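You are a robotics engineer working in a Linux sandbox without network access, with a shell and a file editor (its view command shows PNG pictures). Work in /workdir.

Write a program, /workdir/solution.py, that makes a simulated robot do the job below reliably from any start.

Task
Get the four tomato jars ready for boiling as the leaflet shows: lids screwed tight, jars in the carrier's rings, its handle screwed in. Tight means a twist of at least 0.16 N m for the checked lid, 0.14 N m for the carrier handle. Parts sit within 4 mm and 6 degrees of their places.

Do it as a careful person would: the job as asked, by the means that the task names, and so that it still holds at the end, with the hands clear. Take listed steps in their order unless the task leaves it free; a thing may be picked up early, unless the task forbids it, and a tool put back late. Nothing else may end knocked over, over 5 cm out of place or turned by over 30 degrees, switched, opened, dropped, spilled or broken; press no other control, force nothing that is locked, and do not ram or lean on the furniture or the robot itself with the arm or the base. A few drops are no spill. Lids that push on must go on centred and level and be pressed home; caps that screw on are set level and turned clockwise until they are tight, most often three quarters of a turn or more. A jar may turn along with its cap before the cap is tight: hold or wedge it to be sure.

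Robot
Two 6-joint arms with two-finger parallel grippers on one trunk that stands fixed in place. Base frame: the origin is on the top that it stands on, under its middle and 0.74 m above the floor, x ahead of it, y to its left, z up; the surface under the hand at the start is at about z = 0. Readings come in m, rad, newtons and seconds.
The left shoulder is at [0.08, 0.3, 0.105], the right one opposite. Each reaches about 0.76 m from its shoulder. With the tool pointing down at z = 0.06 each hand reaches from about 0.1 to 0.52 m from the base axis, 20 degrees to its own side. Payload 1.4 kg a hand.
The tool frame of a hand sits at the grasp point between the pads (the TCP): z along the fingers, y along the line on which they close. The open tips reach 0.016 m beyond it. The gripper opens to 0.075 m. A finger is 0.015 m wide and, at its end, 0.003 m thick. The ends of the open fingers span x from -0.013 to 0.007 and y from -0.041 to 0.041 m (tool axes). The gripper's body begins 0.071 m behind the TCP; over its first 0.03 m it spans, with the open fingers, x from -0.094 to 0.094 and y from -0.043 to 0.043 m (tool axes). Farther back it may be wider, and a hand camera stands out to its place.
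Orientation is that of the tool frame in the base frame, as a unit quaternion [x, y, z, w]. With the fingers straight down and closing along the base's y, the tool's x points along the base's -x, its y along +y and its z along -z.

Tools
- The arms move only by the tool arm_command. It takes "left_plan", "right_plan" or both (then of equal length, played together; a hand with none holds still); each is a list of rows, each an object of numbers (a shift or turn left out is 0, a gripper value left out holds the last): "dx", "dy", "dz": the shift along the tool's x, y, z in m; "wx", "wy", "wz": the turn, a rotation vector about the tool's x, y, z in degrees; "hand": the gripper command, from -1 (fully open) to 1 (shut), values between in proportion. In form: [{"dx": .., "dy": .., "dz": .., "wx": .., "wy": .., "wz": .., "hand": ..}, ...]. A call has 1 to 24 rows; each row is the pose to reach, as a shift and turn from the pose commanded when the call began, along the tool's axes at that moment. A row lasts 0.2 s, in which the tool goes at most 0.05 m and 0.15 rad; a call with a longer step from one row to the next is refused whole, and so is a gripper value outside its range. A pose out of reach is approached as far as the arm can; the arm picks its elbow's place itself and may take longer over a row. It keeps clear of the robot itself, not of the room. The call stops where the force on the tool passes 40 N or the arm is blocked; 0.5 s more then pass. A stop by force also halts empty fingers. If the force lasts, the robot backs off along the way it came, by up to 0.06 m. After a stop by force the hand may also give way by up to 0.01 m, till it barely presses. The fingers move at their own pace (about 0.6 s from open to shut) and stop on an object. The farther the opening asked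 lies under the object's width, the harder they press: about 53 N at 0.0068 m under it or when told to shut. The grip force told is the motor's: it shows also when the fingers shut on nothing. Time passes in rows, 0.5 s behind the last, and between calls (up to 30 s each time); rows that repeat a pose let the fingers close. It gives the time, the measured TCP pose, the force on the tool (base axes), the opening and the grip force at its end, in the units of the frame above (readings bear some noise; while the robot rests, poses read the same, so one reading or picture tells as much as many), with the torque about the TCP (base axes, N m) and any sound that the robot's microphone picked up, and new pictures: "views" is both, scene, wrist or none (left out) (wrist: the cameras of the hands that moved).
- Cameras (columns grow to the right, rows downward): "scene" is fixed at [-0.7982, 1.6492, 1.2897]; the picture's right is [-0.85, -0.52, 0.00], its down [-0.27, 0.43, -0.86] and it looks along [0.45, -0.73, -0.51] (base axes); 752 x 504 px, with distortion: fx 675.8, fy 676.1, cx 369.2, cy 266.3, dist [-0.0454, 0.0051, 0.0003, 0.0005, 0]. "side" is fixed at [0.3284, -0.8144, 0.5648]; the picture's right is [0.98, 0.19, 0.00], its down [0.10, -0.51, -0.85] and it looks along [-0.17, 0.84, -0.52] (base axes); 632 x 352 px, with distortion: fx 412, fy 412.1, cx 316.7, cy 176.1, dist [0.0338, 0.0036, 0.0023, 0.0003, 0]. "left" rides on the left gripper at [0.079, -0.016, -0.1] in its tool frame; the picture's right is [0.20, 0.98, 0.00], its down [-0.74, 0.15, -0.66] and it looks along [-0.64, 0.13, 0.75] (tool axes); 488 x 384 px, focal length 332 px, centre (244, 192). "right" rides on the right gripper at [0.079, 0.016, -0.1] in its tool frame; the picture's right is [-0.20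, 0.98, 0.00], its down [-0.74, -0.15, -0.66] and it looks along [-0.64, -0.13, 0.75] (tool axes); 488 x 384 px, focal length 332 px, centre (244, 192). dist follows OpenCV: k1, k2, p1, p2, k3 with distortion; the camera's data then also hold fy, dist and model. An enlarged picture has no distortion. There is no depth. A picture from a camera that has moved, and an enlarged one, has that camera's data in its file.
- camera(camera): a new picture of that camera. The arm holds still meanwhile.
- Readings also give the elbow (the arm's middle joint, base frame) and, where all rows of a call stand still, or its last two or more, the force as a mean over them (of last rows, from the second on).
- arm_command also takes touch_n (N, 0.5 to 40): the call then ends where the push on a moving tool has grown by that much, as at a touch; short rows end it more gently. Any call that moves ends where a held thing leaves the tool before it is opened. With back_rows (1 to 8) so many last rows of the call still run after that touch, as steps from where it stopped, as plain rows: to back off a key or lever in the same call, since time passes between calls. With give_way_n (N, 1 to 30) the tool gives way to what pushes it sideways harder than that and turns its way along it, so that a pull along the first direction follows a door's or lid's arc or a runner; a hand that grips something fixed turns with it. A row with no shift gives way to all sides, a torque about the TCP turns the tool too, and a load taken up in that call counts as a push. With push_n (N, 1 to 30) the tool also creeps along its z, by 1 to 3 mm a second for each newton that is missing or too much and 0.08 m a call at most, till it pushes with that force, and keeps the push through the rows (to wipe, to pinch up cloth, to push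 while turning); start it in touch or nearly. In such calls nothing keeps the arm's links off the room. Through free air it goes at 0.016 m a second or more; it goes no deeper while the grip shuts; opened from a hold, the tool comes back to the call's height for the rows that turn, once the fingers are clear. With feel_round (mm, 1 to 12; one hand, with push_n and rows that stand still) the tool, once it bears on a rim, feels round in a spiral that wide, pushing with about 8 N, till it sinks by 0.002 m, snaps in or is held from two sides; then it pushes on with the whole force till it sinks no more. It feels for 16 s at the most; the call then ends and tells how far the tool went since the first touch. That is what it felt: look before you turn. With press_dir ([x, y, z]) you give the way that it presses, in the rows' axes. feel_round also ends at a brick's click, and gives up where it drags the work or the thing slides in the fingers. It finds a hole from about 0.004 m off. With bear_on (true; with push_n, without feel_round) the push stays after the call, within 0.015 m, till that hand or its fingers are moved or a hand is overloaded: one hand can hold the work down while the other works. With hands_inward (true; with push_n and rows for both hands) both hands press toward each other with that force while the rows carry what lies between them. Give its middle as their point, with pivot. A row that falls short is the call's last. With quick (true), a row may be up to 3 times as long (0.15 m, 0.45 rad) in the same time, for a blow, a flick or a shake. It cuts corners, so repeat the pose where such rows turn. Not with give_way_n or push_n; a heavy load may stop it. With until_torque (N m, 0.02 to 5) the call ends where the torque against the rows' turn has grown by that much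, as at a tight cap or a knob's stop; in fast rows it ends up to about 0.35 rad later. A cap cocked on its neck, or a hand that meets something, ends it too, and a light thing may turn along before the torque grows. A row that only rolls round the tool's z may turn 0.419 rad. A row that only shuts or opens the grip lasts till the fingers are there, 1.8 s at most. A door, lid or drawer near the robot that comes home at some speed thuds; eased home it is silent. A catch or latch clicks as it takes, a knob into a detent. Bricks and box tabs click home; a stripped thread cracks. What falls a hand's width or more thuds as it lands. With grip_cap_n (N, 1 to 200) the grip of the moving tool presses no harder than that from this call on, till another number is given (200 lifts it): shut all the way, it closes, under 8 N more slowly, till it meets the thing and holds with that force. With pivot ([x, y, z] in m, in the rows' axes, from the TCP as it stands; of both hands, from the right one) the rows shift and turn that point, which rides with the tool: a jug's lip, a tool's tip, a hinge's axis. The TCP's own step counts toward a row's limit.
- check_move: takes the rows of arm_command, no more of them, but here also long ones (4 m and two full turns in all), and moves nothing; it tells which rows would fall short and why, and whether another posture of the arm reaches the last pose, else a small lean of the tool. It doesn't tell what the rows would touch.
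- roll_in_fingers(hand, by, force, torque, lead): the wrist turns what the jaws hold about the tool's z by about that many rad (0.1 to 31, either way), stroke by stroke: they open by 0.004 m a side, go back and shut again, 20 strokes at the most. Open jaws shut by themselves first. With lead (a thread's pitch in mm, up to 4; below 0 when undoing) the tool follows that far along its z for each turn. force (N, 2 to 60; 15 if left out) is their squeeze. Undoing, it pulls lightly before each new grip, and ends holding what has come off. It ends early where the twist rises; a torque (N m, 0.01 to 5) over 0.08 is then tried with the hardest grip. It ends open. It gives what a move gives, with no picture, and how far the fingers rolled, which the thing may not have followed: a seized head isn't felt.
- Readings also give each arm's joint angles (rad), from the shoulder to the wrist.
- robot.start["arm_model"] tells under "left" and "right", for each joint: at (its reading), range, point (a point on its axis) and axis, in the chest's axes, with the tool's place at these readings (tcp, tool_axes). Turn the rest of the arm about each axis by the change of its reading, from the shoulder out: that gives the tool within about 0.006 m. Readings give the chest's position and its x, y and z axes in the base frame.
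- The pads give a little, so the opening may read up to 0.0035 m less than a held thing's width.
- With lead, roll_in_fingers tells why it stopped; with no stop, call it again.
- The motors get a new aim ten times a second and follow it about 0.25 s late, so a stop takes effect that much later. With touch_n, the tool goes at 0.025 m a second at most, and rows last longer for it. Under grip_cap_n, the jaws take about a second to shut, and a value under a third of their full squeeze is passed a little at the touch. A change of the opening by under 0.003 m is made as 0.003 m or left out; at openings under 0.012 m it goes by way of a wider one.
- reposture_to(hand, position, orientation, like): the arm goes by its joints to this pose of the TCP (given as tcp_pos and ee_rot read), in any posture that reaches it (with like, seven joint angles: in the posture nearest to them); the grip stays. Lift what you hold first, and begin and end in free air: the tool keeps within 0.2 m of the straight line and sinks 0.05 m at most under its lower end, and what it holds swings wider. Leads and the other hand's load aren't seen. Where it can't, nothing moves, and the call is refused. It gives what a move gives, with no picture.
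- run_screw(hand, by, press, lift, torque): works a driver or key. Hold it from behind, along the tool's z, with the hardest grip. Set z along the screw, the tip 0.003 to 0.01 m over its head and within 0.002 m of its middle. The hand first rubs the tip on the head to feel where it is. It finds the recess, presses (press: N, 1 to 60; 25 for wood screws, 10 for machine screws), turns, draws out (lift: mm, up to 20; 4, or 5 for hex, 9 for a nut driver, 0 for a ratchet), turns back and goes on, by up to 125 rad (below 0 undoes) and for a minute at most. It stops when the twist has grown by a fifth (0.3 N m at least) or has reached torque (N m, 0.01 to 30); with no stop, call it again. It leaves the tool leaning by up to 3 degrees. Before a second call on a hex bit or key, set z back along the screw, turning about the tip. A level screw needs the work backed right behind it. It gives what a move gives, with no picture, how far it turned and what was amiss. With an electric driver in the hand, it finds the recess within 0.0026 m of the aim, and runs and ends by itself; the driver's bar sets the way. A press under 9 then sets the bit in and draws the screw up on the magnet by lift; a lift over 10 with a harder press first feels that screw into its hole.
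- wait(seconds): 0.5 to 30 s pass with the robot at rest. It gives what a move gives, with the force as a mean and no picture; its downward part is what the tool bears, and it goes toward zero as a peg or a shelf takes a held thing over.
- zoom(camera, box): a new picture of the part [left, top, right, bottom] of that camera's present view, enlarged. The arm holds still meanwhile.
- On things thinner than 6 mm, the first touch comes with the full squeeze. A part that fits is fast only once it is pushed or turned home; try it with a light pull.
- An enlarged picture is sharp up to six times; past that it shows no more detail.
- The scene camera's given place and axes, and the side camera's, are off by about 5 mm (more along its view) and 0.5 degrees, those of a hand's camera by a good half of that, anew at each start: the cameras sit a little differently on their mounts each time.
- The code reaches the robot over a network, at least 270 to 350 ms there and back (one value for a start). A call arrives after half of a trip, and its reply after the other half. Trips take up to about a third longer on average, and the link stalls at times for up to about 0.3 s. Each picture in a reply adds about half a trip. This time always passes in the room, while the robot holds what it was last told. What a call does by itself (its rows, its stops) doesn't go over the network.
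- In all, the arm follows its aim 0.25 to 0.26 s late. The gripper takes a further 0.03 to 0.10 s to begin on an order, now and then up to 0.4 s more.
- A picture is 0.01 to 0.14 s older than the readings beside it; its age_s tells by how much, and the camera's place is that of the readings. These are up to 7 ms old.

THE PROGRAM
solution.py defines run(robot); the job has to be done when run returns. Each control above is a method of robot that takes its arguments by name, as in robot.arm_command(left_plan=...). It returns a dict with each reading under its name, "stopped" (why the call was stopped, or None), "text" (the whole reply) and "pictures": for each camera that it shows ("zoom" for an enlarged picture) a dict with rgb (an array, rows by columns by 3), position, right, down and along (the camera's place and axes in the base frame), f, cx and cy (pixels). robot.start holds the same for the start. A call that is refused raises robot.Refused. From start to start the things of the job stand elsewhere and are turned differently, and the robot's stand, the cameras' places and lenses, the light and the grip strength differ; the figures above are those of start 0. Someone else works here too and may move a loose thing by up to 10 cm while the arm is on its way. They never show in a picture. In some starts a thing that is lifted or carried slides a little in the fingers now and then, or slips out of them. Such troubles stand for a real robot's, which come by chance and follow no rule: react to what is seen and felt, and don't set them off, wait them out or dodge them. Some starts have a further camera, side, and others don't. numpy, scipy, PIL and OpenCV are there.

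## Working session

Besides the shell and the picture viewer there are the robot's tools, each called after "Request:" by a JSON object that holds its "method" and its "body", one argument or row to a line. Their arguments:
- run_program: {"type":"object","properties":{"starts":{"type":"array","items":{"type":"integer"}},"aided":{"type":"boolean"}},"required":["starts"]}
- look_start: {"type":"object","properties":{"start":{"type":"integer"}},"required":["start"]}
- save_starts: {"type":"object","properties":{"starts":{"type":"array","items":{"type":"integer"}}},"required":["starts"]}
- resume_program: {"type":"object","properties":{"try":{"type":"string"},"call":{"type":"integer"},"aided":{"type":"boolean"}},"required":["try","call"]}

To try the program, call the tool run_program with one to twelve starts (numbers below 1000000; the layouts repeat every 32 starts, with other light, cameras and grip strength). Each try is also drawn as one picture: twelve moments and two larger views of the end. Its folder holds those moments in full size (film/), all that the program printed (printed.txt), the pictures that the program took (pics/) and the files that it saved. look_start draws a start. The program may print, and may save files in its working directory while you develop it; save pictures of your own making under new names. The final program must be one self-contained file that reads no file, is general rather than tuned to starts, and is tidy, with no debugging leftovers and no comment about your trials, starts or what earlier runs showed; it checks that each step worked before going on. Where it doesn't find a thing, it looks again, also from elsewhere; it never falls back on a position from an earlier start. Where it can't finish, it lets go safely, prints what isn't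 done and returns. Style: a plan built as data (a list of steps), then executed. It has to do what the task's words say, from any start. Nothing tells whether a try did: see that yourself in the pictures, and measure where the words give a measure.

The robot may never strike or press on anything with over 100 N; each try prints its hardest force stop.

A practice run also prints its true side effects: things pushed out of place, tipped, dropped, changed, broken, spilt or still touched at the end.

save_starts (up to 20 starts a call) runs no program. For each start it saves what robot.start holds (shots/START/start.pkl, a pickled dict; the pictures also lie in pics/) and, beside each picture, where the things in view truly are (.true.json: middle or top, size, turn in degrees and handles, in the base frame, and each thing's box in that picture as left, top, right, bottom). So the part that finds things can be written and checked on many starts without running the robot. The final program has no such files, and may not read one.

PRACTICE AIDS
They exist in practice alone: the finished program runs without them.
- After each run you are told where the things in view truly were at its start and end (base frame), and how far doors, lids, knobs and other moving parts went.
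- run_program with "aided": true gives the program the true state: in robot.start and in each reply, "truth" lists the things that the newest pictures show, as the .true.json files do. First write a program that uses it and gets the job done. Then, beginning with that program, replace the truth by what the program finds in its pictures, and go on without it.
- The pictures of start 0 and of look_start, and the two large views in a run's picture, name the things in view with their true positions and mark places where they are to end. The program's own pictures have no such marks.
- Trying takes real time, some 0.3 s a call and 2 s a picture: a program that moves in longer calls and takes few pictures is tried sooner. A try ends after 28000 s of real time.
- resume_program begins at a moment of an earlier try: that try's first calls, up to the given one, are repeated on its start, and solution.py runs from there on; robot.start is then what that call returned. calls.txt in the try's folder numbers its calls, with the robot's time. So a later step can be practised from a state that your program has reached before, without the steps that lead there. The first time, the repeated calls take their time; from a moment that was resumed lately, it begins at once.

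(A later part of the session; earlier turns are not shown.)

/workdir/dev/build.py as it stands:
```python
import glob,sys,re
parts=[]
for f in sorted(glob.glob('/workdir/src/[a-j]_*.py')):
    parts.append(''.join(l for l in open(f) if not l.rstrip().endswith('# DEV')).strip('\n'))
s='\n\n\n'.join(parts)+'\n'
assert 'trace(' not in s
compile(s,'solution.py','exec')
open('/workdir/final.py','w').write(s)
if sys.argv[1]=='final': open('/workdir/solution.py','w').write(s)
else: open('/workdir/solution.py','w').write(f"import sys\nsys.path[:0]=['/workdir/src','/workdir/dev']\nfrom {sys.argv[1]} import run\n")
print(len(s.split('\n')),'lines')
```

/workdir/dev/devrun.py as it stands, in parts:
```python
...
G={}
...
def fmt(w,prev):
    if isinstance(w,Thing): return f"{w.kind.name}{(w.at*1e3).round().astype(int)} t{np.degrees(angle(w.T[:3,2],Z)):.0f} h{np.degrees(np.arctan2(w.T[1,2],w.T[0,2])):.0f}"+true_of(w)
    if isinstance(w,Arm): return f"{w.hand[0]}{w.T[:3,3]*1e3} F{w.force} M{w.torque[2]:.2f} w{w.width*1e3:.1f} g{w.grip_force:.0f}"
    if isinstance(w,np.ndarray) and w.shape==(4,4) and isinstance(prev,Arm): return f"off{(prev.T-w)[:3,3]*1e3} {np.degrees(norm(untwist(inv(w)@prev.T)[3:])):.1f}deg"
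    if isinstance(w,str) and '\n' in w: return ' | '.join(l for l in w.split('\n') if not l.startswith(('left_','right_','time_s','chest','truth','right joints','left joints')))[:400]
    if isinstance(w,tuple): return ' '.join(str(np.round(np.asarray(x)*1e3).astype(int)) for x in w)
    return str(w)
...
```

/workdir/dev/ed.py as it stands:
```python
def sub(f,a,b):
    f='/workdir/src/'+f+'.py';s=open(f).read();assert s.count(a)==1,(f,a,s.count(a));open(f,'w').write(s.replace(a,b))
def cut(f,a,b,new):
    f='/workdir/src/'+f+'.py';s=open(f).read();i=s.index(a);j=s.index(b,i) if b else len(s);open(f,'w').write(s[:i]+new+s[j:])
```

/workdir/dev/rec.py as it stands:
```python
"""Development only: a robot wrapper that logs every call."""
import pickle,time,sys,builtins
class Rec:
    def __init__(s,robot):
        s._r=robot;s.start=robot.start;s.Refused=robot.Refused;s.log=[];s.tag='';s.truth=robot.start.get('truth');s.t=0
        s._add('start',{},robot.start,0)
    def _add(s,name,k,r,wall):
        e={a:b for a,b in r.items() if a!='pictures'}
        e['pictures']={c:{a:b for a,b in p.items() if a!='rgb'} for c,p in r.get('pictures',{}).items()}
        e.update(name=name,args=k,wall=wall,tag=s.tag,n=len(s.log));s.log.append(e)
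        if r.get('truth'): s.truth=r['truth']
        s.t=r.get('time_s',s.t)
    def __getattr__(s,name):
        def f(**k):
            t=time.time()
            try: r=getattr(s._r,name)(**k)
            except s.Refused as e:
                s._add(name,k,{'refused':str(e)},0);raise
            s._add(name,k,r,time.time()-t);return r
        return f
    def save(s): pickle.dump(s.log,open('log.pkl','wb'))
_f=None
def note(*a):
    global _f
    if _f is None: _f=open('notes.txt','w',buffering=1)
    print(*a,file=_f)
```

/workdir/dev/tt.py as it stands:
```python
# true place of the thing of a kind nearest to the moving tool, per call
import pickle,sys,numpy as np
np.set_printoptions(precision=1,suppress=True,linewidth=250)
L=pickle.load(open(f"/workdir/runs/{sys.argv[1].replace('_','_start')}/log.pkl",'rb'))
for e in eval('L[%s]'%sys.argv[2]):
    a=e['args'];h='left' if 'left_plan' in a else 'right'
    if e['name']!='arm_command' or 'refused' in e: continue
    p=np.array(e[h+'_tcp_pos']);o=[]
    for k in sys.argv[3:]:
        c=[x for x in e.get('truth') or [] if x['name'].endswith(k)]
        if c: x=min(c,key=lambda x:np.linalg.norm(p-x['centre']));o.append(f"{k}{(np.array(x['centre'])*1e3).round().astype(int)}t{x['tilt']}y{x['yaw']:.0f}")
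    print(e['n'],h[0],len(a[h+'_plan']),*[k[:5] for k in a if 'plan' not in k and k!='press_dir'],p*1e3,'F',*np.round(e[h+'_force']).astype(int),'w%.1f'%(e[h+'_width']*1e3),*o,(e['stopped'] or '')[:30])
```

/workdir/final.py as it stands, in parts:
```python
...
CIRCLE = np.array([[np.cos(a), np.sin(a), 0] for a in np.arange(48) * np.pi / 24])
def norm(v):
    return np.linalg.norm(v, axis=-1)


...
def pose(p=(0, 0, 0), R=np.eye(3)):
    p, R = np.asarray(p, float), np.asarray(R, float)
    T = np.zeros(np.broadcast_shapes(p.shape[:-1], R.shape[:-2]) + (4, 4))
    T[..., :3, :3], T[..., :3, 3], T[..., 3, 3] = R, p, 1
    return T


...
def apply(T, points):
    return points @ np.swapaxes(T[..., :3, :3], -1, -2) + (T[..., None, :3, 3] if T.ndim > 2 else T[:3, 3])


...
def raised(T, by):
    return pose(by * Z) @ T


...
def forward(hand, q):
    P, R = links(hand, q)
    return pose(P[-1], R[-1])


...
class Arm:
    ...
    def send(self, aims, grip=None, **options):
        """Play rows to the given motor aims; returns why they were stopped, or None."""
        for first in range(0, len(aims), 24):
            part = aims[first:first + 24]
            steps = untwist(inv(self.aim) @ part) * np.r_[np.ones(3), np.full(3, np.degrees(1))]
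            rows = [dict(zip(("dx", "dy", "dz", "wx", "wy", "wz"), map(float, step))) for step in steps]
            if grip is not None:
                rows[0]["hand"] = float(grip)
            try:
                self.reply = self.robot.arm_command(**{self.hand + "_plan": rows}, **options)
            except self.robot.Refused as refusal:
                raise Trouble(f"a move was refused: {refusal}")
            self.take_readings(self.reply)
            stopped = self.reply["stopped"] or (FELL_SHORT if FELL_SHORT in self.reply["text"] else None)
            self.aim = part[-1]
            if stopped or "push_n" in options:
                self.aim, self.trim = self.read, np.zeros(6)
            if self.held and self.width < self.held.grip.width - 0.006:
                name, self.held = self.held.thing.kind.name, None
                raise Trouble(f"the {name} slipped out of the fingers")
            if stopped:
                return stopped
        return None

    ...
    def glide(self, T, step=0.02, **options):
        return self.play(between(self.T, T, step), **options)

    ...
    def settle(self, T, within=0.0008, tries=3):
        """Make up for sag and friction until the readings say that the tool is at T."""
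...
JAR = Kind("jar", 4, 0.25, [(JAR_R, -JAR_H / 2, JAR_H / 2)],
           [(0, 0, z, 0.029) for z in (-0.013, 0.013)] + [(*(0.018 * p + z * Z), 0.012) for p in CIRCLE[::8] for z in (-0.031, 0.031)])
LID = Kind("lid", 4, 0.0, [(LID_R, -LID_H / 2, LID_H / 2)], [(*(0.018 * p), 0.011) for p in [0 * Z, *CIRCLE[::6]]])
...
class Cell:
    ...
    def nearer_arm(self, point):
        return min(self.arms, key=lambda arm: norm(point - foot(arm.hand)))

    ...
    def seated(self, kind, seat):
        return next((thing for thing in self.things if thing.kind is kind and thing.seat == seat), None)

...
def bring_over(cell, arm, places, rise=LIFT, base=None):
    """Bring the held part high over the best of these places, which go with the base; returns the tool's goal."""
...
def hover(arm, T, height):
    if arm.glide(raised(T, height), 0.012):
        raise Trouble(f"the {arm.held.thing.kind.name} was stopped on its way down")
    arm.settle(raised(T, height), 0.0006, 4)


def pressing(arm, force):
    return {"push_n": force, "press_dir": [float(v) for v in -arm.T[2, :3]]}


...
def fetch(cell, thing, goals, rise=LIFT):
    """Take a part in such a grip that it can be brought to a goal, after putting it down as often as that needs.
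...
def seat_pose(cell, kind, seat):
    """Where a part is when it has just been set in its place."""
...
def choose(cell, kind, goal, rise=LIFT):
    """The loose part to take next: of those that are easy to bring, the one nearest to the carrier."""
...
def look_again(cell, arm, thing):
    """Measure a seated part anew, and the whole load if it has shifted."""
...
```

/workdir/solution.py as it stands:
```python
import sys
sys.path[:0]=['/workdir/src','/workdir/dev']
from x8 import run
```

```bash
cd /workdir/dev && cat > t49.py <<'E'
from t47 import *
TF,TE,TEE=[forward(h,q) for q in(free,edge,early)]
def clear(T,x,mode,full=False):
    H=np.array([[x[5],x[6],x[7],x[8]],[x[5],-x[6],x[7],x[8]],[x[9],x[10],x[11],x[12]],[x[9],-x[10],x[11],x[12]],[.083,-.017,-.105,x[13]]])
    S=apply(T,H[:,:3]);p=np.stack([S[...,0]-.06,np.abs(np.abs(S[...,1])-.3),S[...,2]],-1)
    if mode==0: y=np.maximum(p[...,1]-x[0],0)
    else: y=np.abs(p[...,1,None]-np.linspace(-x[0],x[0],mode)).min(-1)
    d1=norm(np.stack([p[...,0],y,p[...,2]-x[1]],-1))-x[2]
    d2=norm(np.stack([p[...,0],p[...,1],p[...,2]-x[3]],-1))-x[4]
    d=np.minimum(d1,d2)-H[:,3]
    return (d.min(1),d.argmin(1),(d1<d2)[np.arange(len(d)),d.argmin(1)]) if full else d.min(1)
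x0=np.array([.07,.02,.04,.1,.055, 0,.03,0,.025, -.02,.03,-.04,.03,.025])
for mode in (0,2,3,4,5):
    def res(x): return np.r_[clear(TE,x,mode),np.minimum(clear(TF,x,mode),0)*.5,(x-x0)*.05]*1e3
    r=least_squares(res,x0,loss='soft_l1',f_scale=2,x_scale=.01);print(mode,r.x*1e3,r.cost)
    c,g,k=clear(TE,r.x,mode,True);print(' edge',np.percentile(c*1e3,[0,2,10,50,90,98,100]),np.bincount(g),k.mean());print(' free',np.percentile(clear(TF,r.x,mode)*1e3,[0,.2,1,5]))
E
python3 t49.py
```

```text
0 [ 70.88  28.78  42.73 102.11  60.35   2.52  38.16   2.51  13.14 -35.38  19.22 -76.3   61.89  19.41] 1826.4734181322463
 edge [-13.18  -9.98  -4.67   1.42   8.75  14.8   22.37] [67 37 71 43 18] 0.7330508474576272
 free [-18.81  -6.06  -2.18   4.55]
2 [ 69.49  28.23  43.78 104.14  59.57   2.77  38.33   2.41  13.03 -35.5   19.07 -76.17  62.32  19.59] 1823.808779057816
 edge [-13.64 -10.33  -4.85   1.35   8.26  14.22  21.67] [65 37 73 43 18] 0.7415254237288136
 free [-19.21  -6.38  -2.24   4.45]
3 [ 69.49  28.23  43.78 104.14  59.57   2.77  38.33   2.41  13.03 -35.5   19.07 -76.17  62.32  19.59] 1823.808779057816
 edge [-13.64 -10.33  -4.85   1.35   8.26  14.22  21.67] [65 37 73 43 18] 0.7415254237288136
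 free [-19.21  -6.38  -2.24   4.45]
4 [ 69.49  28.23  43.78 104.14  59.57   2.77  38.33   2.41  13.03 -35.5   19.07 -76.17  62.32  19.59] 1823.808779057816
 edge [-13.64 -10.33  -4.85   1.35   8.26  14.22  21.67] [65 37 73 43 18] 0.7415254237288136
 free [-19.21  -6.38  -2.24   4.45]
5 [ 69.93  28.59  43.39 102.79  60.03   2.57  38.21   2.2   13.23 -35.59  18.81 -76.23  62.29  19.48] 1825.1112431389681
 edge [-13.6  -10.08  -4.72   1.45   8.54  14.43  21.91] [67 37 71 43 18] 0.7415254237288136
 free [-19.35  -6.3   -2.2    4.5 ]
```

```bash
cd /workdir && cat runs/026_start{16,5,8,29}/printed.txt | cut -c1-200; grep -v "inspect\|stroke\|closed" runs/026_start3/notes.txt | awk '{split($2,a,"c"); if (a[2]>=300) print}' | cut -c1-190 | head -120
```

```text
All done.
t 1806 cpu 132
All done.
t 1720 cpu 117
Trying to tighten lid 1: the fingers met something on their way to the jar.
All done.
t 1854 cpu 104
Trying to stand jar 2 in its ring: the jar was stopped on its way down.
Trying to tighten lid 1: the fingers met something on their way to the lid.
Trying to set lid 2 on its jar: the lid is no longer where it was.
All done.
t 3074 cpu 408
 620.0 c300 v91 at grip r[380.1  76.3  72.8] F[-4.9 -1.4 -1. ] M-0.02 w65.0 g0 off[0.4 0.4 0.5] 0.1deg
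 621.4 c301 v91 pinched jar[375  86  50] t0 h0 err[-1.5 -1.   0. ] tt0 ty-167 [-0.3]
 631.0 c306 v91 at grip l[365.8  90.   96.3] F[-9.3  8.5 13.9] M-0.38 w65.8 g0 off[-2.  -1.1  0.3] 0.8deg
 673.4 c327 v93 again lid[379  85  84] t1 h77 err[ 1.8  0.4 -2.9] tt0 ty-111
 673.4 c327 v93 STEP set lid 2 on its jar
 696.8 c332 v95 again jar[374 166  52] t0 h-159 err[-0.1 -1.   2.4] tt0 ty53
 704.9 c336 v97 plan lid[  67 -125    4] t2 h28 err[ 0.1 -1.3 -1.6] tt0 ty107 0.95 left 0 None
 716.1 c339 v98 last look lid[  68 -126    5] t2 h28 err[ 1.3 -1.9 -1.1] tt0 ty107 True
 723.0 c344 v98 at grip l[  66.6 -126.5   46.1] F[-0.1 -0.4  1.1] M0.05 w69.9 g0 off[ 0.9 -0.1 28.5] 0.2deg
 723.0 c344 v98 TROUBLE set lid 2 on its jar the fingers met something on their way to the lid
 814.7 c394 v120 carrier [-2.   2.3  3. ]
 814.7 c394 v120 found lid[ 454 -208   13] t18 h-40 err[ 1.  -0.3 -1.6] tt19 ty-2 0.92
 814.7 c394 v120 found lid[ 341 -173   15] t2 h146 err[ 0.9 -0.3 -1.3] tt0 ty-30 0.9
 814.7 c394 v120 found lid[  67 -125    6] t4 h65 err[ 0.3 -0.7  0.3] tt0 ty107 0.65
 828.1 c398 v122 found handle[396 -21  22] t85 h-74 err[-0.   1.4  1.8] tt83 ty178 0.44
 828.1 c398 v122 STEP set lid 2 on its jar
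 845.1 c402 v124 again jar[373 166  53] t0 h170 err[-0.7 -0.6  3.2] tt0 ty53
 853.0 c406 v126 plan lid[  67 -125    4] t2 h28 err[-0.4 -1.4 -1.5] tt0 ty107 1.04 left 0 None
 864.2 c409 v127 last look lid[  68 -126    5] t2 h12 err[ 0.7 -1.7 -0.6] tt0 ty107 True
 868.6 c412 v127 at grip l[  66.  -125.8   47. ] F[0.4 0.2 0.8] M0.02 w69.9 g0 off[ 0.9 -0.6 29.1] 0.1deg
 868.6 c412 v127 TROUBLE set lid 2 on its jar the fingers met something on their way to the lid
 960.2 c462 v149 carrier [-2.   2.3  3. ]
 960.2 c462 v149 found lid[ 454 -208   13] t18 h-40 err[ 1.  -0.3 -1.8] tt19 ty-2 0.91
 960.2 c462 v149 found lid[ 341 -173   15] t2 h148 err[ 0.8 -0.3 -1.3] tt0 ty-30 0.82
 960.2 c462 v149 found lid[  68 -124    8] t3 h71 err[ 1.3 -0.4  1.8] tt0 ty107 0.8
 974.4 c466 v151 found handle[397 -21  21] t85 h-74 err[0.8 1.  1.2] tt83 ty178 0.44
 974.4 c466 v151 STEP set lid 2 on its jar
 991.2 c470 v153 again jar[374 167  54] t0 h-69 err[-0.3  0.2  3.5] tt0 ty53
1004.7 c475 v155 plan lid[  66 -125    4] t1 h87 err[-0.8 -1.2 -1.8] tt0 ty107 1.63 left 2 None
1018.2 c479 v156 last look lid[  68 -125    5] t1 h44 err[ 1.  -0.5 -1. ] tt0 ty107 True
1022.5 c482 v156 at grip l[  72.6 -126.1   47.1] F[ 0.3 -0.9  1.7] M0.03 w69.9 g0 off[ 5.1 -2.2 27.9] 0.4deg
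1022.5 c482 v156 TROUBLE set lid 2 on its jar the fingers met something on their way to the lid
1113.8 c532 v178 carrier [-2.   2.3  3. ]
1113.8 c532 v178 found lid[ 454 -208   13] t19 h-39 err[ 1.  -0.2 -1.7] tt19 ty-2 0.93
1113.8 c532 v178 found lid[ 341 -173   15] t2 h148 err[ 1.  -0.2 -1.4] tt0 ty-30 0.81
1113.8 c532 v178 found lid[  68 -125    7] t4 h72 err[ 1.3 -0.6  1.2] tt0 ty107 0.79
1127.2 c536 v180 found handle[396 -21  22] t85 h-74 err[0.3 1.3 1.7] tt83 ty178 0.43
1127.2 c536 v180 STEP set lid 2 on its jar
1142.5 c540 v182 again jar[373 167  55] t0 h168 err[-1.1  0.3  4.9] tt0 ty53
1153.5 c544 v184 plan lid[  67 -125    4] t1 h69 err[ 0.1 -1.4 -2.1] tt0 ty107 2.01 left 4 None
1167.0 c548 v185 last look lid[  68 -126    4] t2 h87 err[ 1.  -1.9 -1.6] tt0 ty107 True
1174.6 c553 v185 at grip l[  69.9 -125.3   19.8] F[-0.8  2.5 -1.1] M-0.04 w69.9 g0 off[ 0.7 -0.6 -0. ] 0.4deg
1186.0 c558 v186 in hand lid[371 165 150] t6 h116 err[ 0.7  0.3 -1.3] tt2 ty-59 True [ 0.2  0.  -0.3  0.  -1.1  0. ]
1193.8 c564 v186 hover l[372.7 165.9 121.4] F[-2.9  2.8 -2.8] M-0.01 w52.2 g50 off[ 1.  -0.2  1.6] 0.1deg
1197.6 c566 v186 down l[373.9 168.1 103.7] F[ 2.4 -2.9  9. ] M0.04 w52.2 g50 off[ 2.2  2.  -3.1] 1.5deg True
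1205.8 c572 v188 confirm lid[375 168  89] t1 h59 err[ 0.2 -0.4 -2. ] tt0 ty-59 True True [ 2.3  0.4 -2. ]
1205.8 c572 v188 STEP screw lid 2 down
1212.5 c576 v190 again lid[376 168  89] t0 h92 err[ 1.3  0.3 -2.4] tt0 ty-59
1226.6 c582 v190 at grip l[376.  165.1  99.4] F[ 0.2  0.  -1.1] M0.01 w66.1 g0 off[-0.5 -0.2 -0.8] 0.2deg
1269.0 c601 v190 STEP tighten lid 2
1274.5 c605 v192 again lid[376 166  86] t2 h147 err[ 1.2  0.8 -1.2] tt0 ty16
1274.5 c605 v192 turning 1.69 523
1286.4 c609 v192 at grip l[376.  176.8  62.8] F[ 1.3  1.3 -0.3] M0.01 w65.0 g0 off[-0.3 -0.3  0. ] 0.3deg
1287.6 c610 v192 pinched jar[376 166  50] t0 h0 err[1.2 0.8 0. ] tt0 ty38 [-0.5]
1298.9 c615 v192 at grip r[378.2 157.5 100.4] F[-6.4 -8.1 -2.4] M0.01 w66.1 g0 off[0.2 0.7 4.4] 0.5deg
1298.9 c615 v192 TROUBLE tighten lid 2 the fingers met something on their way to the lid
1397.8 c668 v214 carrier [-2.  -3.7 -0. ]
1397.8 c668 v214 found lid[ 454 -209   13] t19 h-40 err[ 1.3 -0.8 -0.8] tt19 ty-2 0.92
1397.8 c668 v214 found lid[ 341 -173   14] t2 h148 err[ 1.  -0.5 -1.6] tt0 ty-30 0.83
1411.1 c672 v216 found handle[395 -19  22] t85 h-74 err[-1.2  3.   2.1] tt83 ty179 0.43
1411.1 c672 v216 STEP tighten lid 2
1423.5 c677 v218 again lid[376 165  86] t1 h-77 err[ 1.   0.4 -1.4] tt0 ty16
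1423.5 c677 v218 turning 4.0 519
1436.2 c681 v218 at grip l[379.3 176.1  64.2] F[ 3.8  1.7 -1.3] M-0.06 w64.7 g0 off[0.2 0.2 0. ] 0.3deg
1437.5 c682 v218 pinched jar[376 165  50] t0 h0 err[2.  0.4 0. ] tt0 ty38 [0.3]
1449.5 c688 v218 at grip r[373.3 156.6  96.2] F[-4.9 -6.1 -1.5] M0.02 w66.1 g0 off[ 0.  -0.   0.3] 0.4deg
1489.5 c706 v220 again lid[377 166  85] t1 h-97 err[ 0.7  0.  -1.8] tt0 ty2
1489.5 c706 v220 STEP set lid 3 on its jar
1498.9 c710 v222 again jar[292  86  52] t0 h144 err[-1.2 -0.1  2.5] tt0 ty24
1505.8 c714 v224 plan lid[ 339 -174   16] t1 h84 err[-1.  -0.8 -0.4] tt0 ty-30 1.26 right 2 None
1511.6 c716 v225 last look lid[ 341 -174   14] t1 h-168 err[ 0.7 -1.4 -1.9] tt0 ty-30 True
1519.2 c721 v225 at grip r[ 340.9 -172.6   28.6] F[-2.9 -1.1 -1. ] M0.01 w69.9 g0 off[0.4 1.  0.3] 0.2deg
1526.4 c725 v226 in hand lid[293  85 131] t1 h31 err[ 1.5 -1.7 -1.9] tt1 ty0 True [-1.   0.   0.3  0.  -0.1  0. ]
1533.2 c730 v226 hover r[291.5  87.  118.7] F[-3.2 -3.7 -2.6] M0.01 w52.5 g51 off[0.1 0.4 0.7] 0.4deg
1536.4 c732 v226 down r[291.5  88.9 106.9] F[2.9 1.8 8.7] M-0.10 w52.5 g51 off[0.  2.3 1.9] 0.9deg True
1547.9 c740 v229 confirm lid[292  86  91] t0 h0 err[-85.2   0.9   4. ] tt0 ty-111 False False [0. 0. 0.]
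1547.9 c740 v229 TROUBLE set lid 3 on its jar the lid does not sit in its place
1547.9 c741 v229 TROUBLE clear the right hand a move was refused: -1.0026666666666668 is not a number from -1 to 1
1636.9 c789 v251 carrier [-2.  -3.7 -0. ]
1636.9 c789 v251 found lid[ 454 -208   13] t18 h-40 err[ 1.  -0.5 -0.7] tt19 ty-2 0.91
1649.4 c793 v253 found handle[396 -21  21] t85 h-74 err[-0.1  0.9  1. ] tt83 ty179 0.41
1739.0 c841 v275 found lid[ 454 -209   14] t18 h-41 err[ 1.3 -0.7  0.2] tt19 ty-2 0.76
1750.8 c845 v277 found handle[396 -20  21] t86 h-75 err[-0.4  2.   1.2] tt83 ty179 0.54
1838.9 c889 v297 found lid[ 454 -208   14] t18 h-41 err[ 1.3 -0.3  0.1] tt19 ty-2 0.75
1850.5 c893 v299 found handle[395 -19  20] t85 h-74 err[-1.1  3.   0.2] tt83 ty179 0.53
1850.5 c893 v299 STEP set lid 3 on its jar
1862.0 c899 v302 again jar[292  87  52] t0 h154 err[-0.8 -0.4  1.8] tt0 ty24
1869.5 c903 v304 plan lid[ 455 -209   13] t19 h-41 err[ 1.6 -0.5 -1. ] tt19 ty-2 1.38 right 2 None
1875.4 c905 v305 last look lid[ 452 -208   15] t20 h-39 err[-0.7  0.1  0.7] tt19 ty-2 True
1882.8 c910 v305 at grip r[ 457.  -211.8   28.2] F[-5.4 -2.2 -1.2] M-0.01 w69.9 g0 off[ 0.6 -0.2  0.4] 0.2deg
1893.6 c915 v306 in hand lid[293  85 130] t1 h155 err[-0.5 -0.9 -2.1] tt1 ty176 True [ 1.2  0.  -1.4  0.  -0.9  0. ]
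1900.0 c920 v306 hover r[290.9  87.6 117.1] F[4.6 5.8 1.2] M0.02 w52.5 g52 off[-0.2 -0.9 -1.6] 0.2deg
1906.6 c924 v306 down r[291.   89.7 102.4] F[ 3.6  1.5 10. ] M0.01 w52.5 g51 off[-0.   1.2 -3.3] 0.9deg True
1914.7 c930 v308 confirm lid[295  87  89] t0 h38 err[ 0.6 -0.2 -1.8] tt0 ty175 True True [ 2.4  0.3 -1.8]
1914.7 c930 v308 STEP screw lid 3 down
1927.2 c935 v310 again lid[295  87  88] t1 h-132 err[ 0.7 -0.5 -2.9] tt0 ty175
1936.0 c938 v310 at grip l[291.8  86.7 100. ] F[ 0.6 -0.3  1.2] M0.06 w66.1 g0 off[ 0.1  0.2 -0.2] 0.2deg
1977.0 c955 v310 STEP tighten lid 3
1983.2 c959 v312 again lid[294  86  86] t1 h-175 err[ 1.3 -0.2 -1. ] tt0 ty-110
1983.2 c959 v312 turning 0.56 1507
2004.0 c965 v312 at grip r[283.   86.8  62.3] F[-0.2  1.4  0.8] M-0.04 w65.5 g0 off[-0.1 -0.1 -0.5] 0.2deg
2005.3 c966 v312 pinched jar[294  86  50] t0 h0 err[ 1.3 -1.2  0. ] tt0 ty-5 [-0.2]
2013.0 c970 v312 at grip l[292.9  83.1  99.5] F[-2.2  2.9 -1.8] M0.00 w66.1 g0 off[ 0.  -0.  -0.7] 0.2deg
2053.4 c989 v314 again lid[295  87  86] t1 h-44 err[ 0.9 -0.2 -1. ] tt0 ty-124
2053.4 c989 v314 STEP set lid 4 on its jar
2053.4 c989 v314 TROUBLE set lid 4 on its jar did not find a loose lid
2053.4 c990 v314 TROUBLE clear the left hand a move was refused: -1.0026666666666668 is not a number from -1 to 1
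2141.9 c1038 v336 carrier [-2.  -6.7 -0. ]
2153.6 c1042 v338 found handle[397 -21  21] t85 h-74 err[0.7 1.  1. ] tt83 ty179 0.42
2240.4 c1088 v359 found handle[397 -20  17] t85 h-74 err[ 1.   1.9 -2.9] tt83 ty179 0.55
2342.6 c1136 v381 found handle[396 -21  20] t85 h-74 err[-0.3  1.1  0.2] tt83 ty179 0.52
2342.6 c1136 v381 STEP set lid 4 on its jar
2342.6 c1136 v381 TROUBLE set lid 4 on its jar did not find a loose lid
2430.7 c1184 v403 carrier [-2.  -3.7 -0. ]
2443.2 c1188 v405 found handle[397 -21  21] t85 h-74 err[0.9 1.1 1.5] tt83 ty179 0.45
2540.9 c1238 v428 found handle[396 -21  21] t85 h-75 err[0.1 0.5 0.6] tt83 ty179 0.31
2592.7 c1263 v439 TROUBLE find the parts again found no free way for the right arm
2592.7 c1263 v439 STEP set lid 4 on its jar
2592.7 c1263 v439 TROUBLE set lid 4 on its jar did not find a loose lid
2704.9 c1310 v461 carrier [-2.  -6.7 -0. ]
```

```bash
cd /workdir/dev && python3 ll.py 026; python3 tt.py 026_3 725:736 lid jar; python3 tt.py 026_3 915:927 lid jar
```

```text
16 l2 - -1,-1 z104 t2 |  0, 1 z91 t2 |  0, 1 z91 t1 down OK
16 l2 F -1,-1 z105 t1 |  0, 0 z91 t1 |  0, 0 z91 t0 down OK
16 r3 T  0, 0 z106 t1 |  0, 0 z91 t1 |  0, 0 z91 t0 down OK
16 l1 T -1, 0 z105 t1 |  0, 0 z91 t0 |  0, 0 z91 t0 down OK
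19 r0 F  1,-2 z106 t1 |  1,-2 z94 t7 |  0,-1 z91 t1 down OK
19 r0 F  1,-1 z107 t1 | -1,-3 z97 t2 |  1,-2 z96 t3 down BAD
19 r0 T  3,-1 z107 t0 |  3, 0 z97 t0 |  3,-2 z97 t3 down BAD
19 r0 F  3,-1 z110 t6 |  4,-2 z98 t9 |  3,-2 z94 t11 down BAD
22 r1 T -1, 0 z106 t0 |  0, 0 z91 t0 |  0, 1 z91 t0 down OK
22 r0 T  1,-1 z104 t1 |  0, 0 z91 t1 |  0, 0 z91 t0 down OK
22 r2 -  0, 1 z108 t0 | -1, 1 z91 t1 |  0, 0 z91 t0 down OK
22 r0 F -3, 0 z104 t2 | -2, 0 z98 t2 | -1, 2 z93 t7 down BAD
29 l0 F  1,-1 z105 t1 |  0, 1 z91 t1 |  0, 0 z91 t1 down OK
29 r0 F -1, 0 z106 t1 |  0, 1 z91 t0 |  0, 0 z91 t0 down OK
29 r3 T -1,-2 z106 t1 |  0, 0 z91 t1 |  0, 1 z91 t0 down OK
29 r2 - -1, 0 z106 t3 |  0, 0 z92 t0 |  1, 0 z91 t0 down OK
3 l0 F -1, 1 z107 t0 | -1, 1 z97 t2 | -1, 1 z91 t1 down OK
3 l4 - -2, 1 z107 t2 |  0, 1 z91 t1 |  0, 1 z91 t1 down OK
3 r2 - -2, 2 z106 t1 | -2, 2 z97 t1 | -1, 3 z96 t5 down BAD
3 r2 - -2, 1 z104 t1 | -2, 0 z98 t3 |  0, 1 z91 t1 down OK
5 l2 -  0, 2 z106 t2 |  0, 0 z91 t1 |  0, 0 z91 t0 down OK
5 l0 F -2,-1 z106 t0 |  0, 0 z91 t1 | -1, 0 z91 t0 down OK
5 l5 T -1, 1 z105 t0 |  0, 0 z91 t1 |  0, 0 z91 t0 down OK
5 r4 -  0,-1 z104 t7 | -1,-1 z104 t7 |  0, 0 z91 t0 down OK
6 r1 T  0,-2 z105 t1 | -1,-1 z97 t4 |  0, 0 z91 t0 down OK
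6 r0 F -1, 0 z106 t0 |  0, 0 z91 t0 |  0, 0 z91 t0 down OK
6 r3 T  0,-1 z108 t0 | -1,-1 z98 t0 |  0,-1 z97 t1 down OK
6 r3 T -1,-2 z105 t1 |  0, 0 z91 t0 |  0, 0 z91 t0 down OK
8 l2 F -2,-2 z104 t1 |  0, 0 z91 t1 | -1, 0 z91 t0 down OK
8 l0 F  1,-1 z106 t1 |  0, 0 z91 t0 |  0, 0 z91 t0 down OK
8 r2 F -1, 0 z106 t1 |  1, 0 z91 t1 |  0,-1 z91 t1 down OK
8 r5 T  0, 0 z107 t2 |  0, 0 z100 t1 |  0, 1 z91 t0 down OK
726 r 3 [287.9  92.4 121.7] F 5 5 1 w52.5 lid[291  87 105]t2y0 jar[293  86  50]t0y24 
727 r 1 [287.8  92.4 121.7] F 4 6 1 w52.5 lid[291  87 105]t2y0 jar[293  86  50]t0y24 
728 r 1 [287.4  93.2 123.5] F -5 -4 -3 w52.5 lid[291  88 107]t1y0 jar[293  86  50]t0y24 
729 r 1 [286.9  93.2 122.3] F -5 -5 -2 w52.5 lid[291  87 106]t1y0 jar[293  86  50]t0y24 
730 r 1 [287.6  93.2 123.2] F -3 -4 -3 w52.5 lid[291  88 106]t1y0 jar[293  86  50]t0y24 
731 r 6 touch [286.9  93.2 114.4] F -2 -3 -1 w52.5 lid[291  88  97]t1y0 jar[293  86  50]t0y24 stopped in row 4 (right hand):
732 r 3 [287.5  95.2 111.5] F 3 2 9 w52.5 lid[292  89  96]t5y0 jar[293  86  50]t1y24 
733 r 1 [287.6  94.6 107.7] F -2 -5 -1 w69.6 lid[377  85  87]t0y-111 jar[293  87  50]t0y24 
734 r 3 [291.2  89.2 144.2] F -4 -6 -3 w69.6 lid[377  85  87]t0y-111 jar[293  87  50]t0y24 
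735 r 4 [301.5  73.8 161.2] F 5 5 2 w75.1 lid[377  85  87]t0y-111 jar[293  87  50]t0y24 
916 r 3 [286.1  94.6 122.4] F 3 4 2 w52.5 lid[291  88 105]t1y176 jar[293  87  50]t0y24 
917 r 1 [287.2  94.6 122.5] F 5 7 1 w52.5 lid[291  88 105]t1y176 jar[293  87  50]t0y24 
918 r 1 [286.6  95.3 123.9] F -2 -2 -2 w52.5 lid[291  89 107]t1y176 jar[293  87  50]t0y24 
919 r 1 [287.2  95.1 123.9] F 0 1 -1 w52.5 lid[291  89 107]t1y176 jar[293  87  50]t0y24 
920 r 1 [286.9  93.8 121.6] F 5 6 1 w52.5 lid[291  88 104]t1y176 jar[293  87  50]t0y24 
921 r 5 touch [286.5  94.7 114.4] F -4 -6 -2 w52.5 lid[292  87  98]t3y176 jar[294  87  50]t0y25 stopped in row 4 (right hand):
922 r 3 [287.3  94.7 108.4] F 3 2 5 w52.5 lid[293  87  92]t4y176 jar[293  87  50]t0y25 
923 r 3 touch [287.5  96.1 108.3] F -4 -5 -2 w52.5 lid[293  89  91]t2y175 jar[293  88  51]t1y25 stopped in row 3 (right hand):
924 r 3 [287.  96. 107.] F 4 2 10 w52.5 lid[293  89  91]t1y175 jar[293  88  51]t1y25 
925 r 1 [287.6  93.  100.8] F -4 -5 -1 w69.6 lid[294  87  91]t0y175 jar[294  87  50]t0y25 
926 r 3 [291.8  88.7 139. ] F -4 -4 -2 w69.6 lid[294  87  91]t0y175 jar[294  87  50]t0y25 
```

```bash
cd /workdir && grep "STEP set lid" runs/026_start*/notes.txt | cut -c1-80 | awk '{print $1,$2,$3,$4,$7,$8,$9}' | tr '\n' ';' | cut -c1-2500; cd dev; python3 - <<'E'
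from ed import *
sub('c_arm','rows[0]["hand"] = float(grip)','rows[0]["hand"] = float(np.clip(grip, -1, 1))')
E
grep -h "felt" ../runs/02*/notes.txt | cut -c1-500 | head
```

```text
runs/026_start16/notes.txt: 555.2 c268 v85 lid 1 on;runs/026_start16/notes.txt: 757.4 c365 v99 lid 2 on;runs/026_start16/notes.txt: 958.3 c466 v113 lid 3 on;runs/026_start16/notes.txt:1166.0 c568 v127 STEP 4 on its;runs/026_start19/notes.txt: 491.6 c238 v80 lid 1 on;runs/026_start19/notes.txt: 688.3 c333 v95 lid 2 on;runs/026_start19/notes.txt:1037.1 c516 v172 STEP 2 on its;runs/026_start19/notes.txt:1387.6 c690 v246 STEP 2 on its;runs/026_start19/notes.txt:1694.4 c850 v319 STEP 2 on its;runs/026_start19/notes.txt:2057.7 c1033 v396 STEP 2 on its;runs/026_start19/notes.txt:2331.1 c1175 v461 STEP 2 on its;runs/026_start19/notes.txt:2548.0 c1282 v510 STEP 2 on its;runs/026_start22/notes.txt: 459.6 c226 v76 lid 1 on;runs/026_start22/notes.txt: 673.8 c325 v90 lid 2 on;runs/026_start22/notes.txt:1049.3 c498 v129 STEP 3 on its;runs/026_start22/notes.txt:1261.2 c600 v145 STEP 4 on its;runs/026_start22/notes.txt:1603.3 c781 v220 STEP 4 on its;runs/026_start22/notes.txt:1905.1 c929 v288 STEP 4 on its;runs/026_start22/notes.txt:2197.3 c1072 v352 STEP 4 on its;runs/026_start22/notes.txt:2482.1 c1216 v418 STEP 4 on its;runs/026_start22/notes.txt:2798.4 c1367 v485 STEP 4 on its;runs/026_start22/notes.txt:2993.1 c1466 v529 STEP 4 on its;runs/026_start29/notes.txt:1455.1 c698 v139 STEP 1 on its;runs/026_start29/notes.txt:1818.1 c875 v179 STEP 2 on its;runs/026_start29/notes.txt:1955.7 c946 v211 STEP 2 on its;runs/026_start29/notes.txt:2174.1 c1042 v225 STEP 3 on its;runs/026_start29/notes.txt:2392.1 c1145 v240 STEP 4 on its;runs/026_start3/notes.txt: 459.6 c226 v79 lid 1 on;runs/026_start3/notes.txt: 673.4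 c327 v93 lid 2 on;runs/026_start3/notes.txt: 828.1 c398 v122 lid 2 on;runs/026_start3/notes.txt: 974.4 c466 v151 lid 2 on;runs/026_start3/notes.txt:1127.2 c536 v180 STEP 2 on its;runs/026_start3/notes.txt:1489.5 c706 v220 STEP 3 on its;runs/026_start3/notes.txt:1850.5 c893 v299 STEP 3 on its;runs/026_start3/notes.txt:2053.4 c989 v314 STEP 4 on its;runs/026_start3/notes.txt:2342.6 c1136 v381 STEP 4 on its;runs/026_start3/notes.txt:2592.7 c1263 v439 STEP 4 on its;runs/026_start3/notes.txt:2913.2 c1410 v507 STEP 4 on its;runs/026_start3/notes.txt:3130.6 c1518 v556 STEP 4 on its;runs/026_start3/notes.txt:3385.2 c1632 v608 STEP 4 on its;runs/026_start3/notes.txt:3731.3 c1791 v680 STEP 4 on its;runs/026_start5/notes.txt: 412.7 c213 v74 lid 1 on;runs/026_start5/notes.txt: 626.0 c314 v89 lid 2 on;runs/026_start5/notes.txt: 847.9 c412 v104 lid 3 on;runs/026_start5/notes.txt:1082
 897.4 c429 v106 felt r[313.  106.6 103.5] F[ 0.5 -1.6  2.7] M0.02 w52.0 g52 off[-0.2  1.  -2.1] 1.0deg the right tool went since the first touch: [-0.0011, -0.0017, -0.0061] | stopped in row 3 (right hand): it sank and bears again, or is held from two sides; the commanded pose is now the measured one
1536.8 c720 v171 felt r[193.4 -62.3 101.3] F[2.9 1.1 8.7] M0.02 w52.5 g50 off[ 4.7 -1.8 -3.1] 2.0deg the right tool went since the first touch: [0.0029, -0.0021, -0.0028]
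 268.0 c122 v49 felt l[302.9  14.4  66.9] F[ 1.3 -0.2  0.7] M0.01 w54.7 g51 off[6.9 3.6 1.9] 1.2deg the left tool went since the first touch: [0.0078, 0.0044, -0.022] | stopped in row 3 (left hand): it sank and bears again, or is held from two sides; the commanded pose is now the measured one
 732.4 c364 v128 felt r[299.5 133.4  76.2] F[-0.9  3.3  9.4] M0.01 w54.5 g47 off[-2.7 -4.9 11.6] 4.8deg the right tool went since the first touch: [-0.0016, -0.0038, 0.0007]
```

```bash
cd /workdir/dev && cat > x9.py <<'E'
from devrun import *
def tr(arm):
    T=G['robot'].truth;p=arm.T[:3,3]
    a,j=[min([x for x in T if x['name'].endswith(k)],key=lambda x:norm(p-x['centre'])) for k in('lid','jar')]
    return np.array(a['centre']),np.array(j['centre']),a['tilt'],j['tilt']
def st(arm,z0):
    a,j,t,tj=tr(arm);return '%2.0f,%2.0f z%.0f t%d j%d r%.1f F%.0f'%(*(a-j)[:2]*1e3,a[2]*1e3,t,tj,(arm.T[2,3]-z0)*1e3,arm.force[2])
@runner
def run(cell):
    seat=next(k for k in range(4) if not cell.seated(LID,k));rng=cell.rng
    jar = cell.seated(JAR, seat)
    lid = choose(cell, LID, seat_pose(cell, LID, seat))
    look_again(cell, cell.nearer_arm(lid.at), jar)
    places = seat_pose(cell, LID, seat)[None]
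    arm = fetch(cell, lid, places)
    T=bring_over(cell, arm, places, base=jar)
    hover(arm,T,.013);a,j,_,_=tr(arm);d=arm.T[:3,3]-a;z0=d[2]
    note('X est z seated',(T[2,3]-z0)*1e3)
    for k in range(30):
        j=tr(arm)[1];r=[0,2,3,4,5][k//2%5]*1e-3;off=r*CIRCLE[rng.integers(48)]
        P=T.copy();P[:2,3]=(j+d+off)[:2]
        arm.glide(raised(P,.013),.012);arm.settle(raised(P,.013),.001,2);o=[st(arm,z0)];t0=G['robot'].t
        if k%2==0:
            arm.send(np.array([arm.aim]*3),feel_round=6,**pressing(arm,6));o.append(st(arm,z0));o.append(fmt(arm.reply['text'],None)[42:120])
        else:
            arm.send(np.array([arm.aim]*8),**pressing(arm,2));o.append(st(arm,z0))
            s=np.arange(1,24);sp=CIRCLE[(s*8)%48]*np.minimum(s*.00028,(23-s)*.0015)[:,None]
            arm.send(pose(sp)@arm.aim,**pressing(arm,3));o.append(st(arm,z0))
        note('X','AB'[k%2],*o,'%.0fs'%(G['robot'].t-t0),sep=' | ')
        arm.glide(raised(P,.014),.012)
E
python3 build.py x9
```

```text
2172 lines
```

Request:
{"method": "resume_program", "body": {
  "try": "026_start19",
  "call": 238,
  "aided": true
}}

```text
start 19: the program crashed; ended at 492 s after 0 calls; force stops 0; side effects: none; picture: runs/031_start19/film.png
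truly, at the start (base frame, m): jar carrier middle [0.252, -0.091, 0.016], turned -21.0 degrees; tomato jar middle [0.218, 0.207, 0.051], turned 69.0 degrees; tomato jar middle [0.344, 0.127, 0.051], turned -64.0 degrees; tomato jar middle [0.38, 0.244, 0.051], turned 85.0 degrees; tomato jar middle [0.437, 0.08, 0.051], turned 8.0 degrees; checked lid middle [0.206, -0.278, 0.016], turned -114.0 degrees; checked lid middle [0.137, -0.409, 0.006], turned -30.0 degrees; checked lid middle [0.299, -0.417, 0.016], turned -79.0 degrees; checked lid middle [0.426, -0.399, 0.016], turned -28.0 degrees; carrier handle middle [0.31, -0.3, 0.024], turned -161.0 degrees; lid board middle [0.335, -0.323, 0.011], turned -90.0 degrees; jar board middle [0.329, 0.164, 0.005], turned -84.0 degrees; trivet base middle [0.575, 0.267, 0.011], turned -90.0 degrees; preserves leaflet middle [0.585, -0.066, 0.133], turned -89.0 degrees; pressure plate middle [0.325, -0.451, -0.244], turned -90.0 degrees; hoop board middle [0.215, -0.363, -0.26], turned -90.0 degrees
truly, at the end (base frame, m): jar carrier middle [0.252, -0.091, 0.016], turned -21.0 degrees; tomato jar middle [0.201, -0.114, 0.05], turned 31.0 degrees; tomato jar middle [0.275, -0.145, 0.05], turned 176.0 degrees; tomato jar middle [0.228, -0.039, 0.05], turned -57.0 degrees; tomato jar middle [0.303, -0.07, 0.05], turned -157.0 degrees; checked lid middle [0.206, -0.278, 0.016], turned -114.0 degrees; checked lid middle [0.137, -0.409, 0.006], turned -30.0 degrees; checked lid middle [0.299, -0.417, 0.016], turned -79.0 degrees; checked lid middle [0.426, -0.399, 0.016], turned -28.0 degrees; carrier handle middle [0.31, -0.3, 0.024], turned -161.0 degrees; jar board middle [0.329, 0.164, 0.005], turned -84.0 degrees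; lid board middle [0.335, -0.323, 0.011], turned -90.0 degrees; preserves leaflet middle [0.585, -0.066, 0.133], turned -89.0 degrees
Traceback (most recent call last):
  File "/workdir/dev/devrun.py", line 49, in run
    cell=begin(robot)
  File "/workdir/dev/devrun.py", line 44, in begin
    no=os.getcwd().split('start')[-1];f=sorted(glob.glob(f"/workdir/runs/*_start{no}/state_{robot.start['time_s']:.1f}.pkl"))[-1]
                                        ~~~~~~~~~~~~~~~~~~~~~~~~~~~~~~~~~~~~~~~~~~~~~~~~~~~~~~~~~~~~~~~~~~~~~~~~~~~~~~~~~~~~~^^^^
IndexError: list index out of range
```

```bash
cd /workdir; grep -h "^X" runs/031*/notes.txt; tail -3 runs/031*/notes.txt | cut -c1-200
```

```text
grep: runs/031*/notes.txt: No such file or directory
tail: cannot open 'runs/031*/notes.txt' for reading: No such file or directory
```

```bash
cd /workdir; ls runs/026_start19 runs/031_start19 | head -50; df -h . | tail -1; cd dev; python3 - <<'E'
s=open('devrun.py').read()
s=s.replace('''f=sorted(glob.glob(f"/workdir/runs/*_start{no}/state_{robot.start['time_s']:.1f}.pkl"))[-1]''','''f=min(sorted(glob.glob(f"/workdir/runs/*_start{no}/state_*.pkl"))[::-1],key=lambda f:abs(float(f.split('state_')[1][:-4])-robot.start['time_s']));note('from',f,robot.start['time_s'])''')
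open('devrun.py','w').write(s)
E
grep -n "state_" devrun.py | cut -c1-200
```

```text
runs/026_start19:
calls.txt
film
film.png
log.pkl
notes.txt
pics
printed.txt
solution.py
state_0.0.pkl
state_1037.1.pkl
state_1387.6.pkl
state_1694.4.pkl
state_2057.7.pkl
state_213.1.pkl
state_2331.1.pkl
state_2548.0.pkl
state_283.3.pkl
state_2863.2.pkl
state_357.3.pkl
state_423.4.pkl
state_491.6.pkl
state_553.8.pkl
state_614.8.pkl
state_688.3.pkl
views.pkl

runs/031_start19:
calls.txt
film
film.png
pics
printed.txt
solution.py
/dev/vda        252G  8.4G   73G  11% /
31:        with open(f'state_{r.t:.1f}.pkl','wb') as f: P(f).dump((G['cell'],n))
44:        no=os.getcwd().split('start')[-1];f=min(sorted(glob.glob(f"/workdir/runs/*_start{no}/state_*.pkl"))[::-1],key=lambda f:abs(float(f.split('state_')[1][:-4])-robot.start['time_s']));note('fro
```

Request:
{"method": "resume_program", "body": {
  "try": "026_start19",
  "call": 238,
  "aided": true
}}

```text
start 19: the program ran to its end; ended at 563 s after 28 calls; force stops 0; side effects: bm lid0 is still touched; picture: runs/032_start19/film.png
truly, at the start (base frame, m): jar carrier middle [0.252, -0.091, 0.016], turned -21.0 degrees; tomato jar middle [0.218, 0.207, 0.051], turned 69.0 degrees; tomato jar middle [0.344, 0.127, 0.051], turned -64.0 degrees; tomato jar middle [0.38, 0.244, 0.051], turned 85.0 degrees; tomato jar middle [0.437, 0.08, 0.051], turned 8.0 degrees; checked lid middle [0.206, -0.278, 0.016], turned -114.0 degrees; checked lid middle [0.137, -0.409, 0.006], turned -30.0 degrees; checked lid middle [0.299, -0.417, 0.016], turned -79.0 degrees; checked lid middle [0.426, -0.399, 0.016], turned -28.0 degrees; carrier handle middle [0.31, -0.3, 0.024], turned -161.0 degrees; lid board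 middle [0.335, -0.323, 0.011], turned -90.0 degrees; jar board middle [0.329, 0.164, 0.005], turned -84.0 degrees; trivet base middle [0.575, 0.267, 0.011], turned -90.0 degrees; preserves leaflet middle [0.585, -0.066, 0.133], turned -89.0 degrees; pressure plate middle [0.325, -0.451, -0.244], turned -90.0 degrees; hoop board middle [0.215, -0.363, -0.26], turned -90.0 degrees
truly, at the end (base frame, m): jar carrier middle [0.252, -0.091, 0.016], turned -21.0 degrees; tomato jar middle [0.201, -0.114, 0.05], turned 31.0 degrees; tomato jar middle [0.277, -0.146, 0.051], turned 177.0 degrees; tomato jar middle [0.228, -0.039, 0.05], turned -57.0 degrees; tomato jar middle [0.303, -0.07, 0.05], turned -157.0 degrees; checked lid middle [0.276, -0.148, 0.092], turned 22.0 degrees; checked lid middle [0.137, -0.409, 0.006], turned -30.0 degrees; checked lid middle [0.299, -0.417, 0.016], turned -80.0 degrees; checked lid middle [0.426, -0.399, 0.016], turned -28.0 degrees; carrier handle middle [0.31, -0.3, 0.024], turned -161.0 degrees; lid board middle [0.335, -0.323, 0.011], turned -90.0 degrees; preserves leaflet middle [0.585, -0.066, 0.133], turned -89.0 degrees; jar board middle [0.329, 0.164, 0.005], turned -84.0 degrees; hoop board middle [0.215, -0.363, -0.26], turned -90.0 degrees
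Traceback (most recent call last):
  File "/workdir/dev/devrun.py", line 50, in run
    try: job(cell)
         ~~~^^^^^^
  File "/workdir/dev/x9.py", line 29, in run
    note('X','AB'[k%2],*o,'%.0fs'%(G['robot'].t-t0),sep=' | ')
    ~~~~^^^^^^^^^^^^^^^^^^^^^^^^^^^^^^^^^^^^^^^^^^^^^^^^^^^^^^
TypeError: note() got an unexpected keyword argument 'sep'

t 563 cpu 3
```

```bash
cd /workdir; head -1 runs/032*/notes.txt; grep -h "^X" runs/032*/notes.txt
```

```text
from /workdir/runs/026_start19/state_491.6.pkl 491.9
X est z seated 92.118179295787
```

```bash
cd /workdir/dev; sed -i "s/def note(\*a):/def note(*a,**k):/; s/print(\*a,file=_f)/print(*a,file=_f,**k)/" rec.py
```

```text
(no output)
```

Request:
{"method": "resume_program", "body": {
  "try": "026_start19",
  "call": 238,
  "aided": true
}}

```text
start 19: the program ran to its end; ended at 1065 s after 184 calls; force stops 0; side effects: bm lid0 is still touched; picture: runs/033_start19/film.png
truly, at the start (base frame, m): jar carrier middle [0.252, -0.091, 0.016], turned -21.0 degrees; tomato jar middle [0.218, 0.207, 0.051], turned 69.0 degrees; tomato jar middle [0.344, 0.127, 0.051], turned -64.0 degrees; tomato jar middle [0.38, 0.244, 0.051], turned 85.0 degrees; tomato jar middle [0.437, 0.08, 0.051], turned 8.0 degrees; checked lid middle [0.206, -0.278, 0.016], turned -114.0 degrees; checked lid middle [0.137, -0.409, 0.006], turned -30.0 degrees; checked lid middle [0.299, -0.417, 0.016], turned -79.0 degrees; checked lid middle [0.426, -0.399, 0.016], turned -28.0 degrees; carrier handle middle [0.31, -0.3, 0.024], turned -161.0 degrees; lid board middle [0.335, -0.323, 0.011], turned -90.0 degrees; jar board middle [0.329, 0.164, 0.005], turned -84.0 degrees; trivet base middle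 [0.575, 0.267, 0.011], turned -90.0 degrees; preserves leaflet middle [0.585, -0.066, 0.133], turned -89.0 degrees; pressure plate middle [0.325, -0.451, -0.244], turned -90.0 degrees; hoop board middle [0.215, -0.363, -0.26], turned -90.0 degrees
truly, at the end (base frame, m): jar carrier middle [0.26, -0.084, 0.016], turned -14.0 degrees; tomato jar middle [0.211, -0.112, 0.05], turned 37.0 degrees; tomato jar middle [0.29, -0.135, 0.064], turned -174.0 degrees; tomato jar middle [0.229, -0.035, 0.05], turned -50.0 degrees; tomato jar middle [0.307, -0.056, 0.05], turned -150.0 degrees; checked lid middle [0.29, -0.134, 0.104], turned -130.0 degrees; checked lid middle [0.137, -0.409, 0.006], turned -30.0 degrees; checked lid middle [0.299, -0.417, 0.016], turned -79.0 degrees; checked lid middle [0.426, -0.399, 0.016], turned -28.0 degrees; carrier handle middle [0.31, -0.3, 0.024], turned -161.0 degrees; lid board middle [0.335, -0.323, 0.011], turned -90.0 degrees; preserves leaflet middle [0.585, -0.066, 0.133], turned -89.0 degrees; jar board middle [0.329, 0.164, 0.005], turned -84.0 degrees; hoop board middle [0.215, -0.363, -0.26], turned -90.0 degrees
t 1065 cpu 5
```

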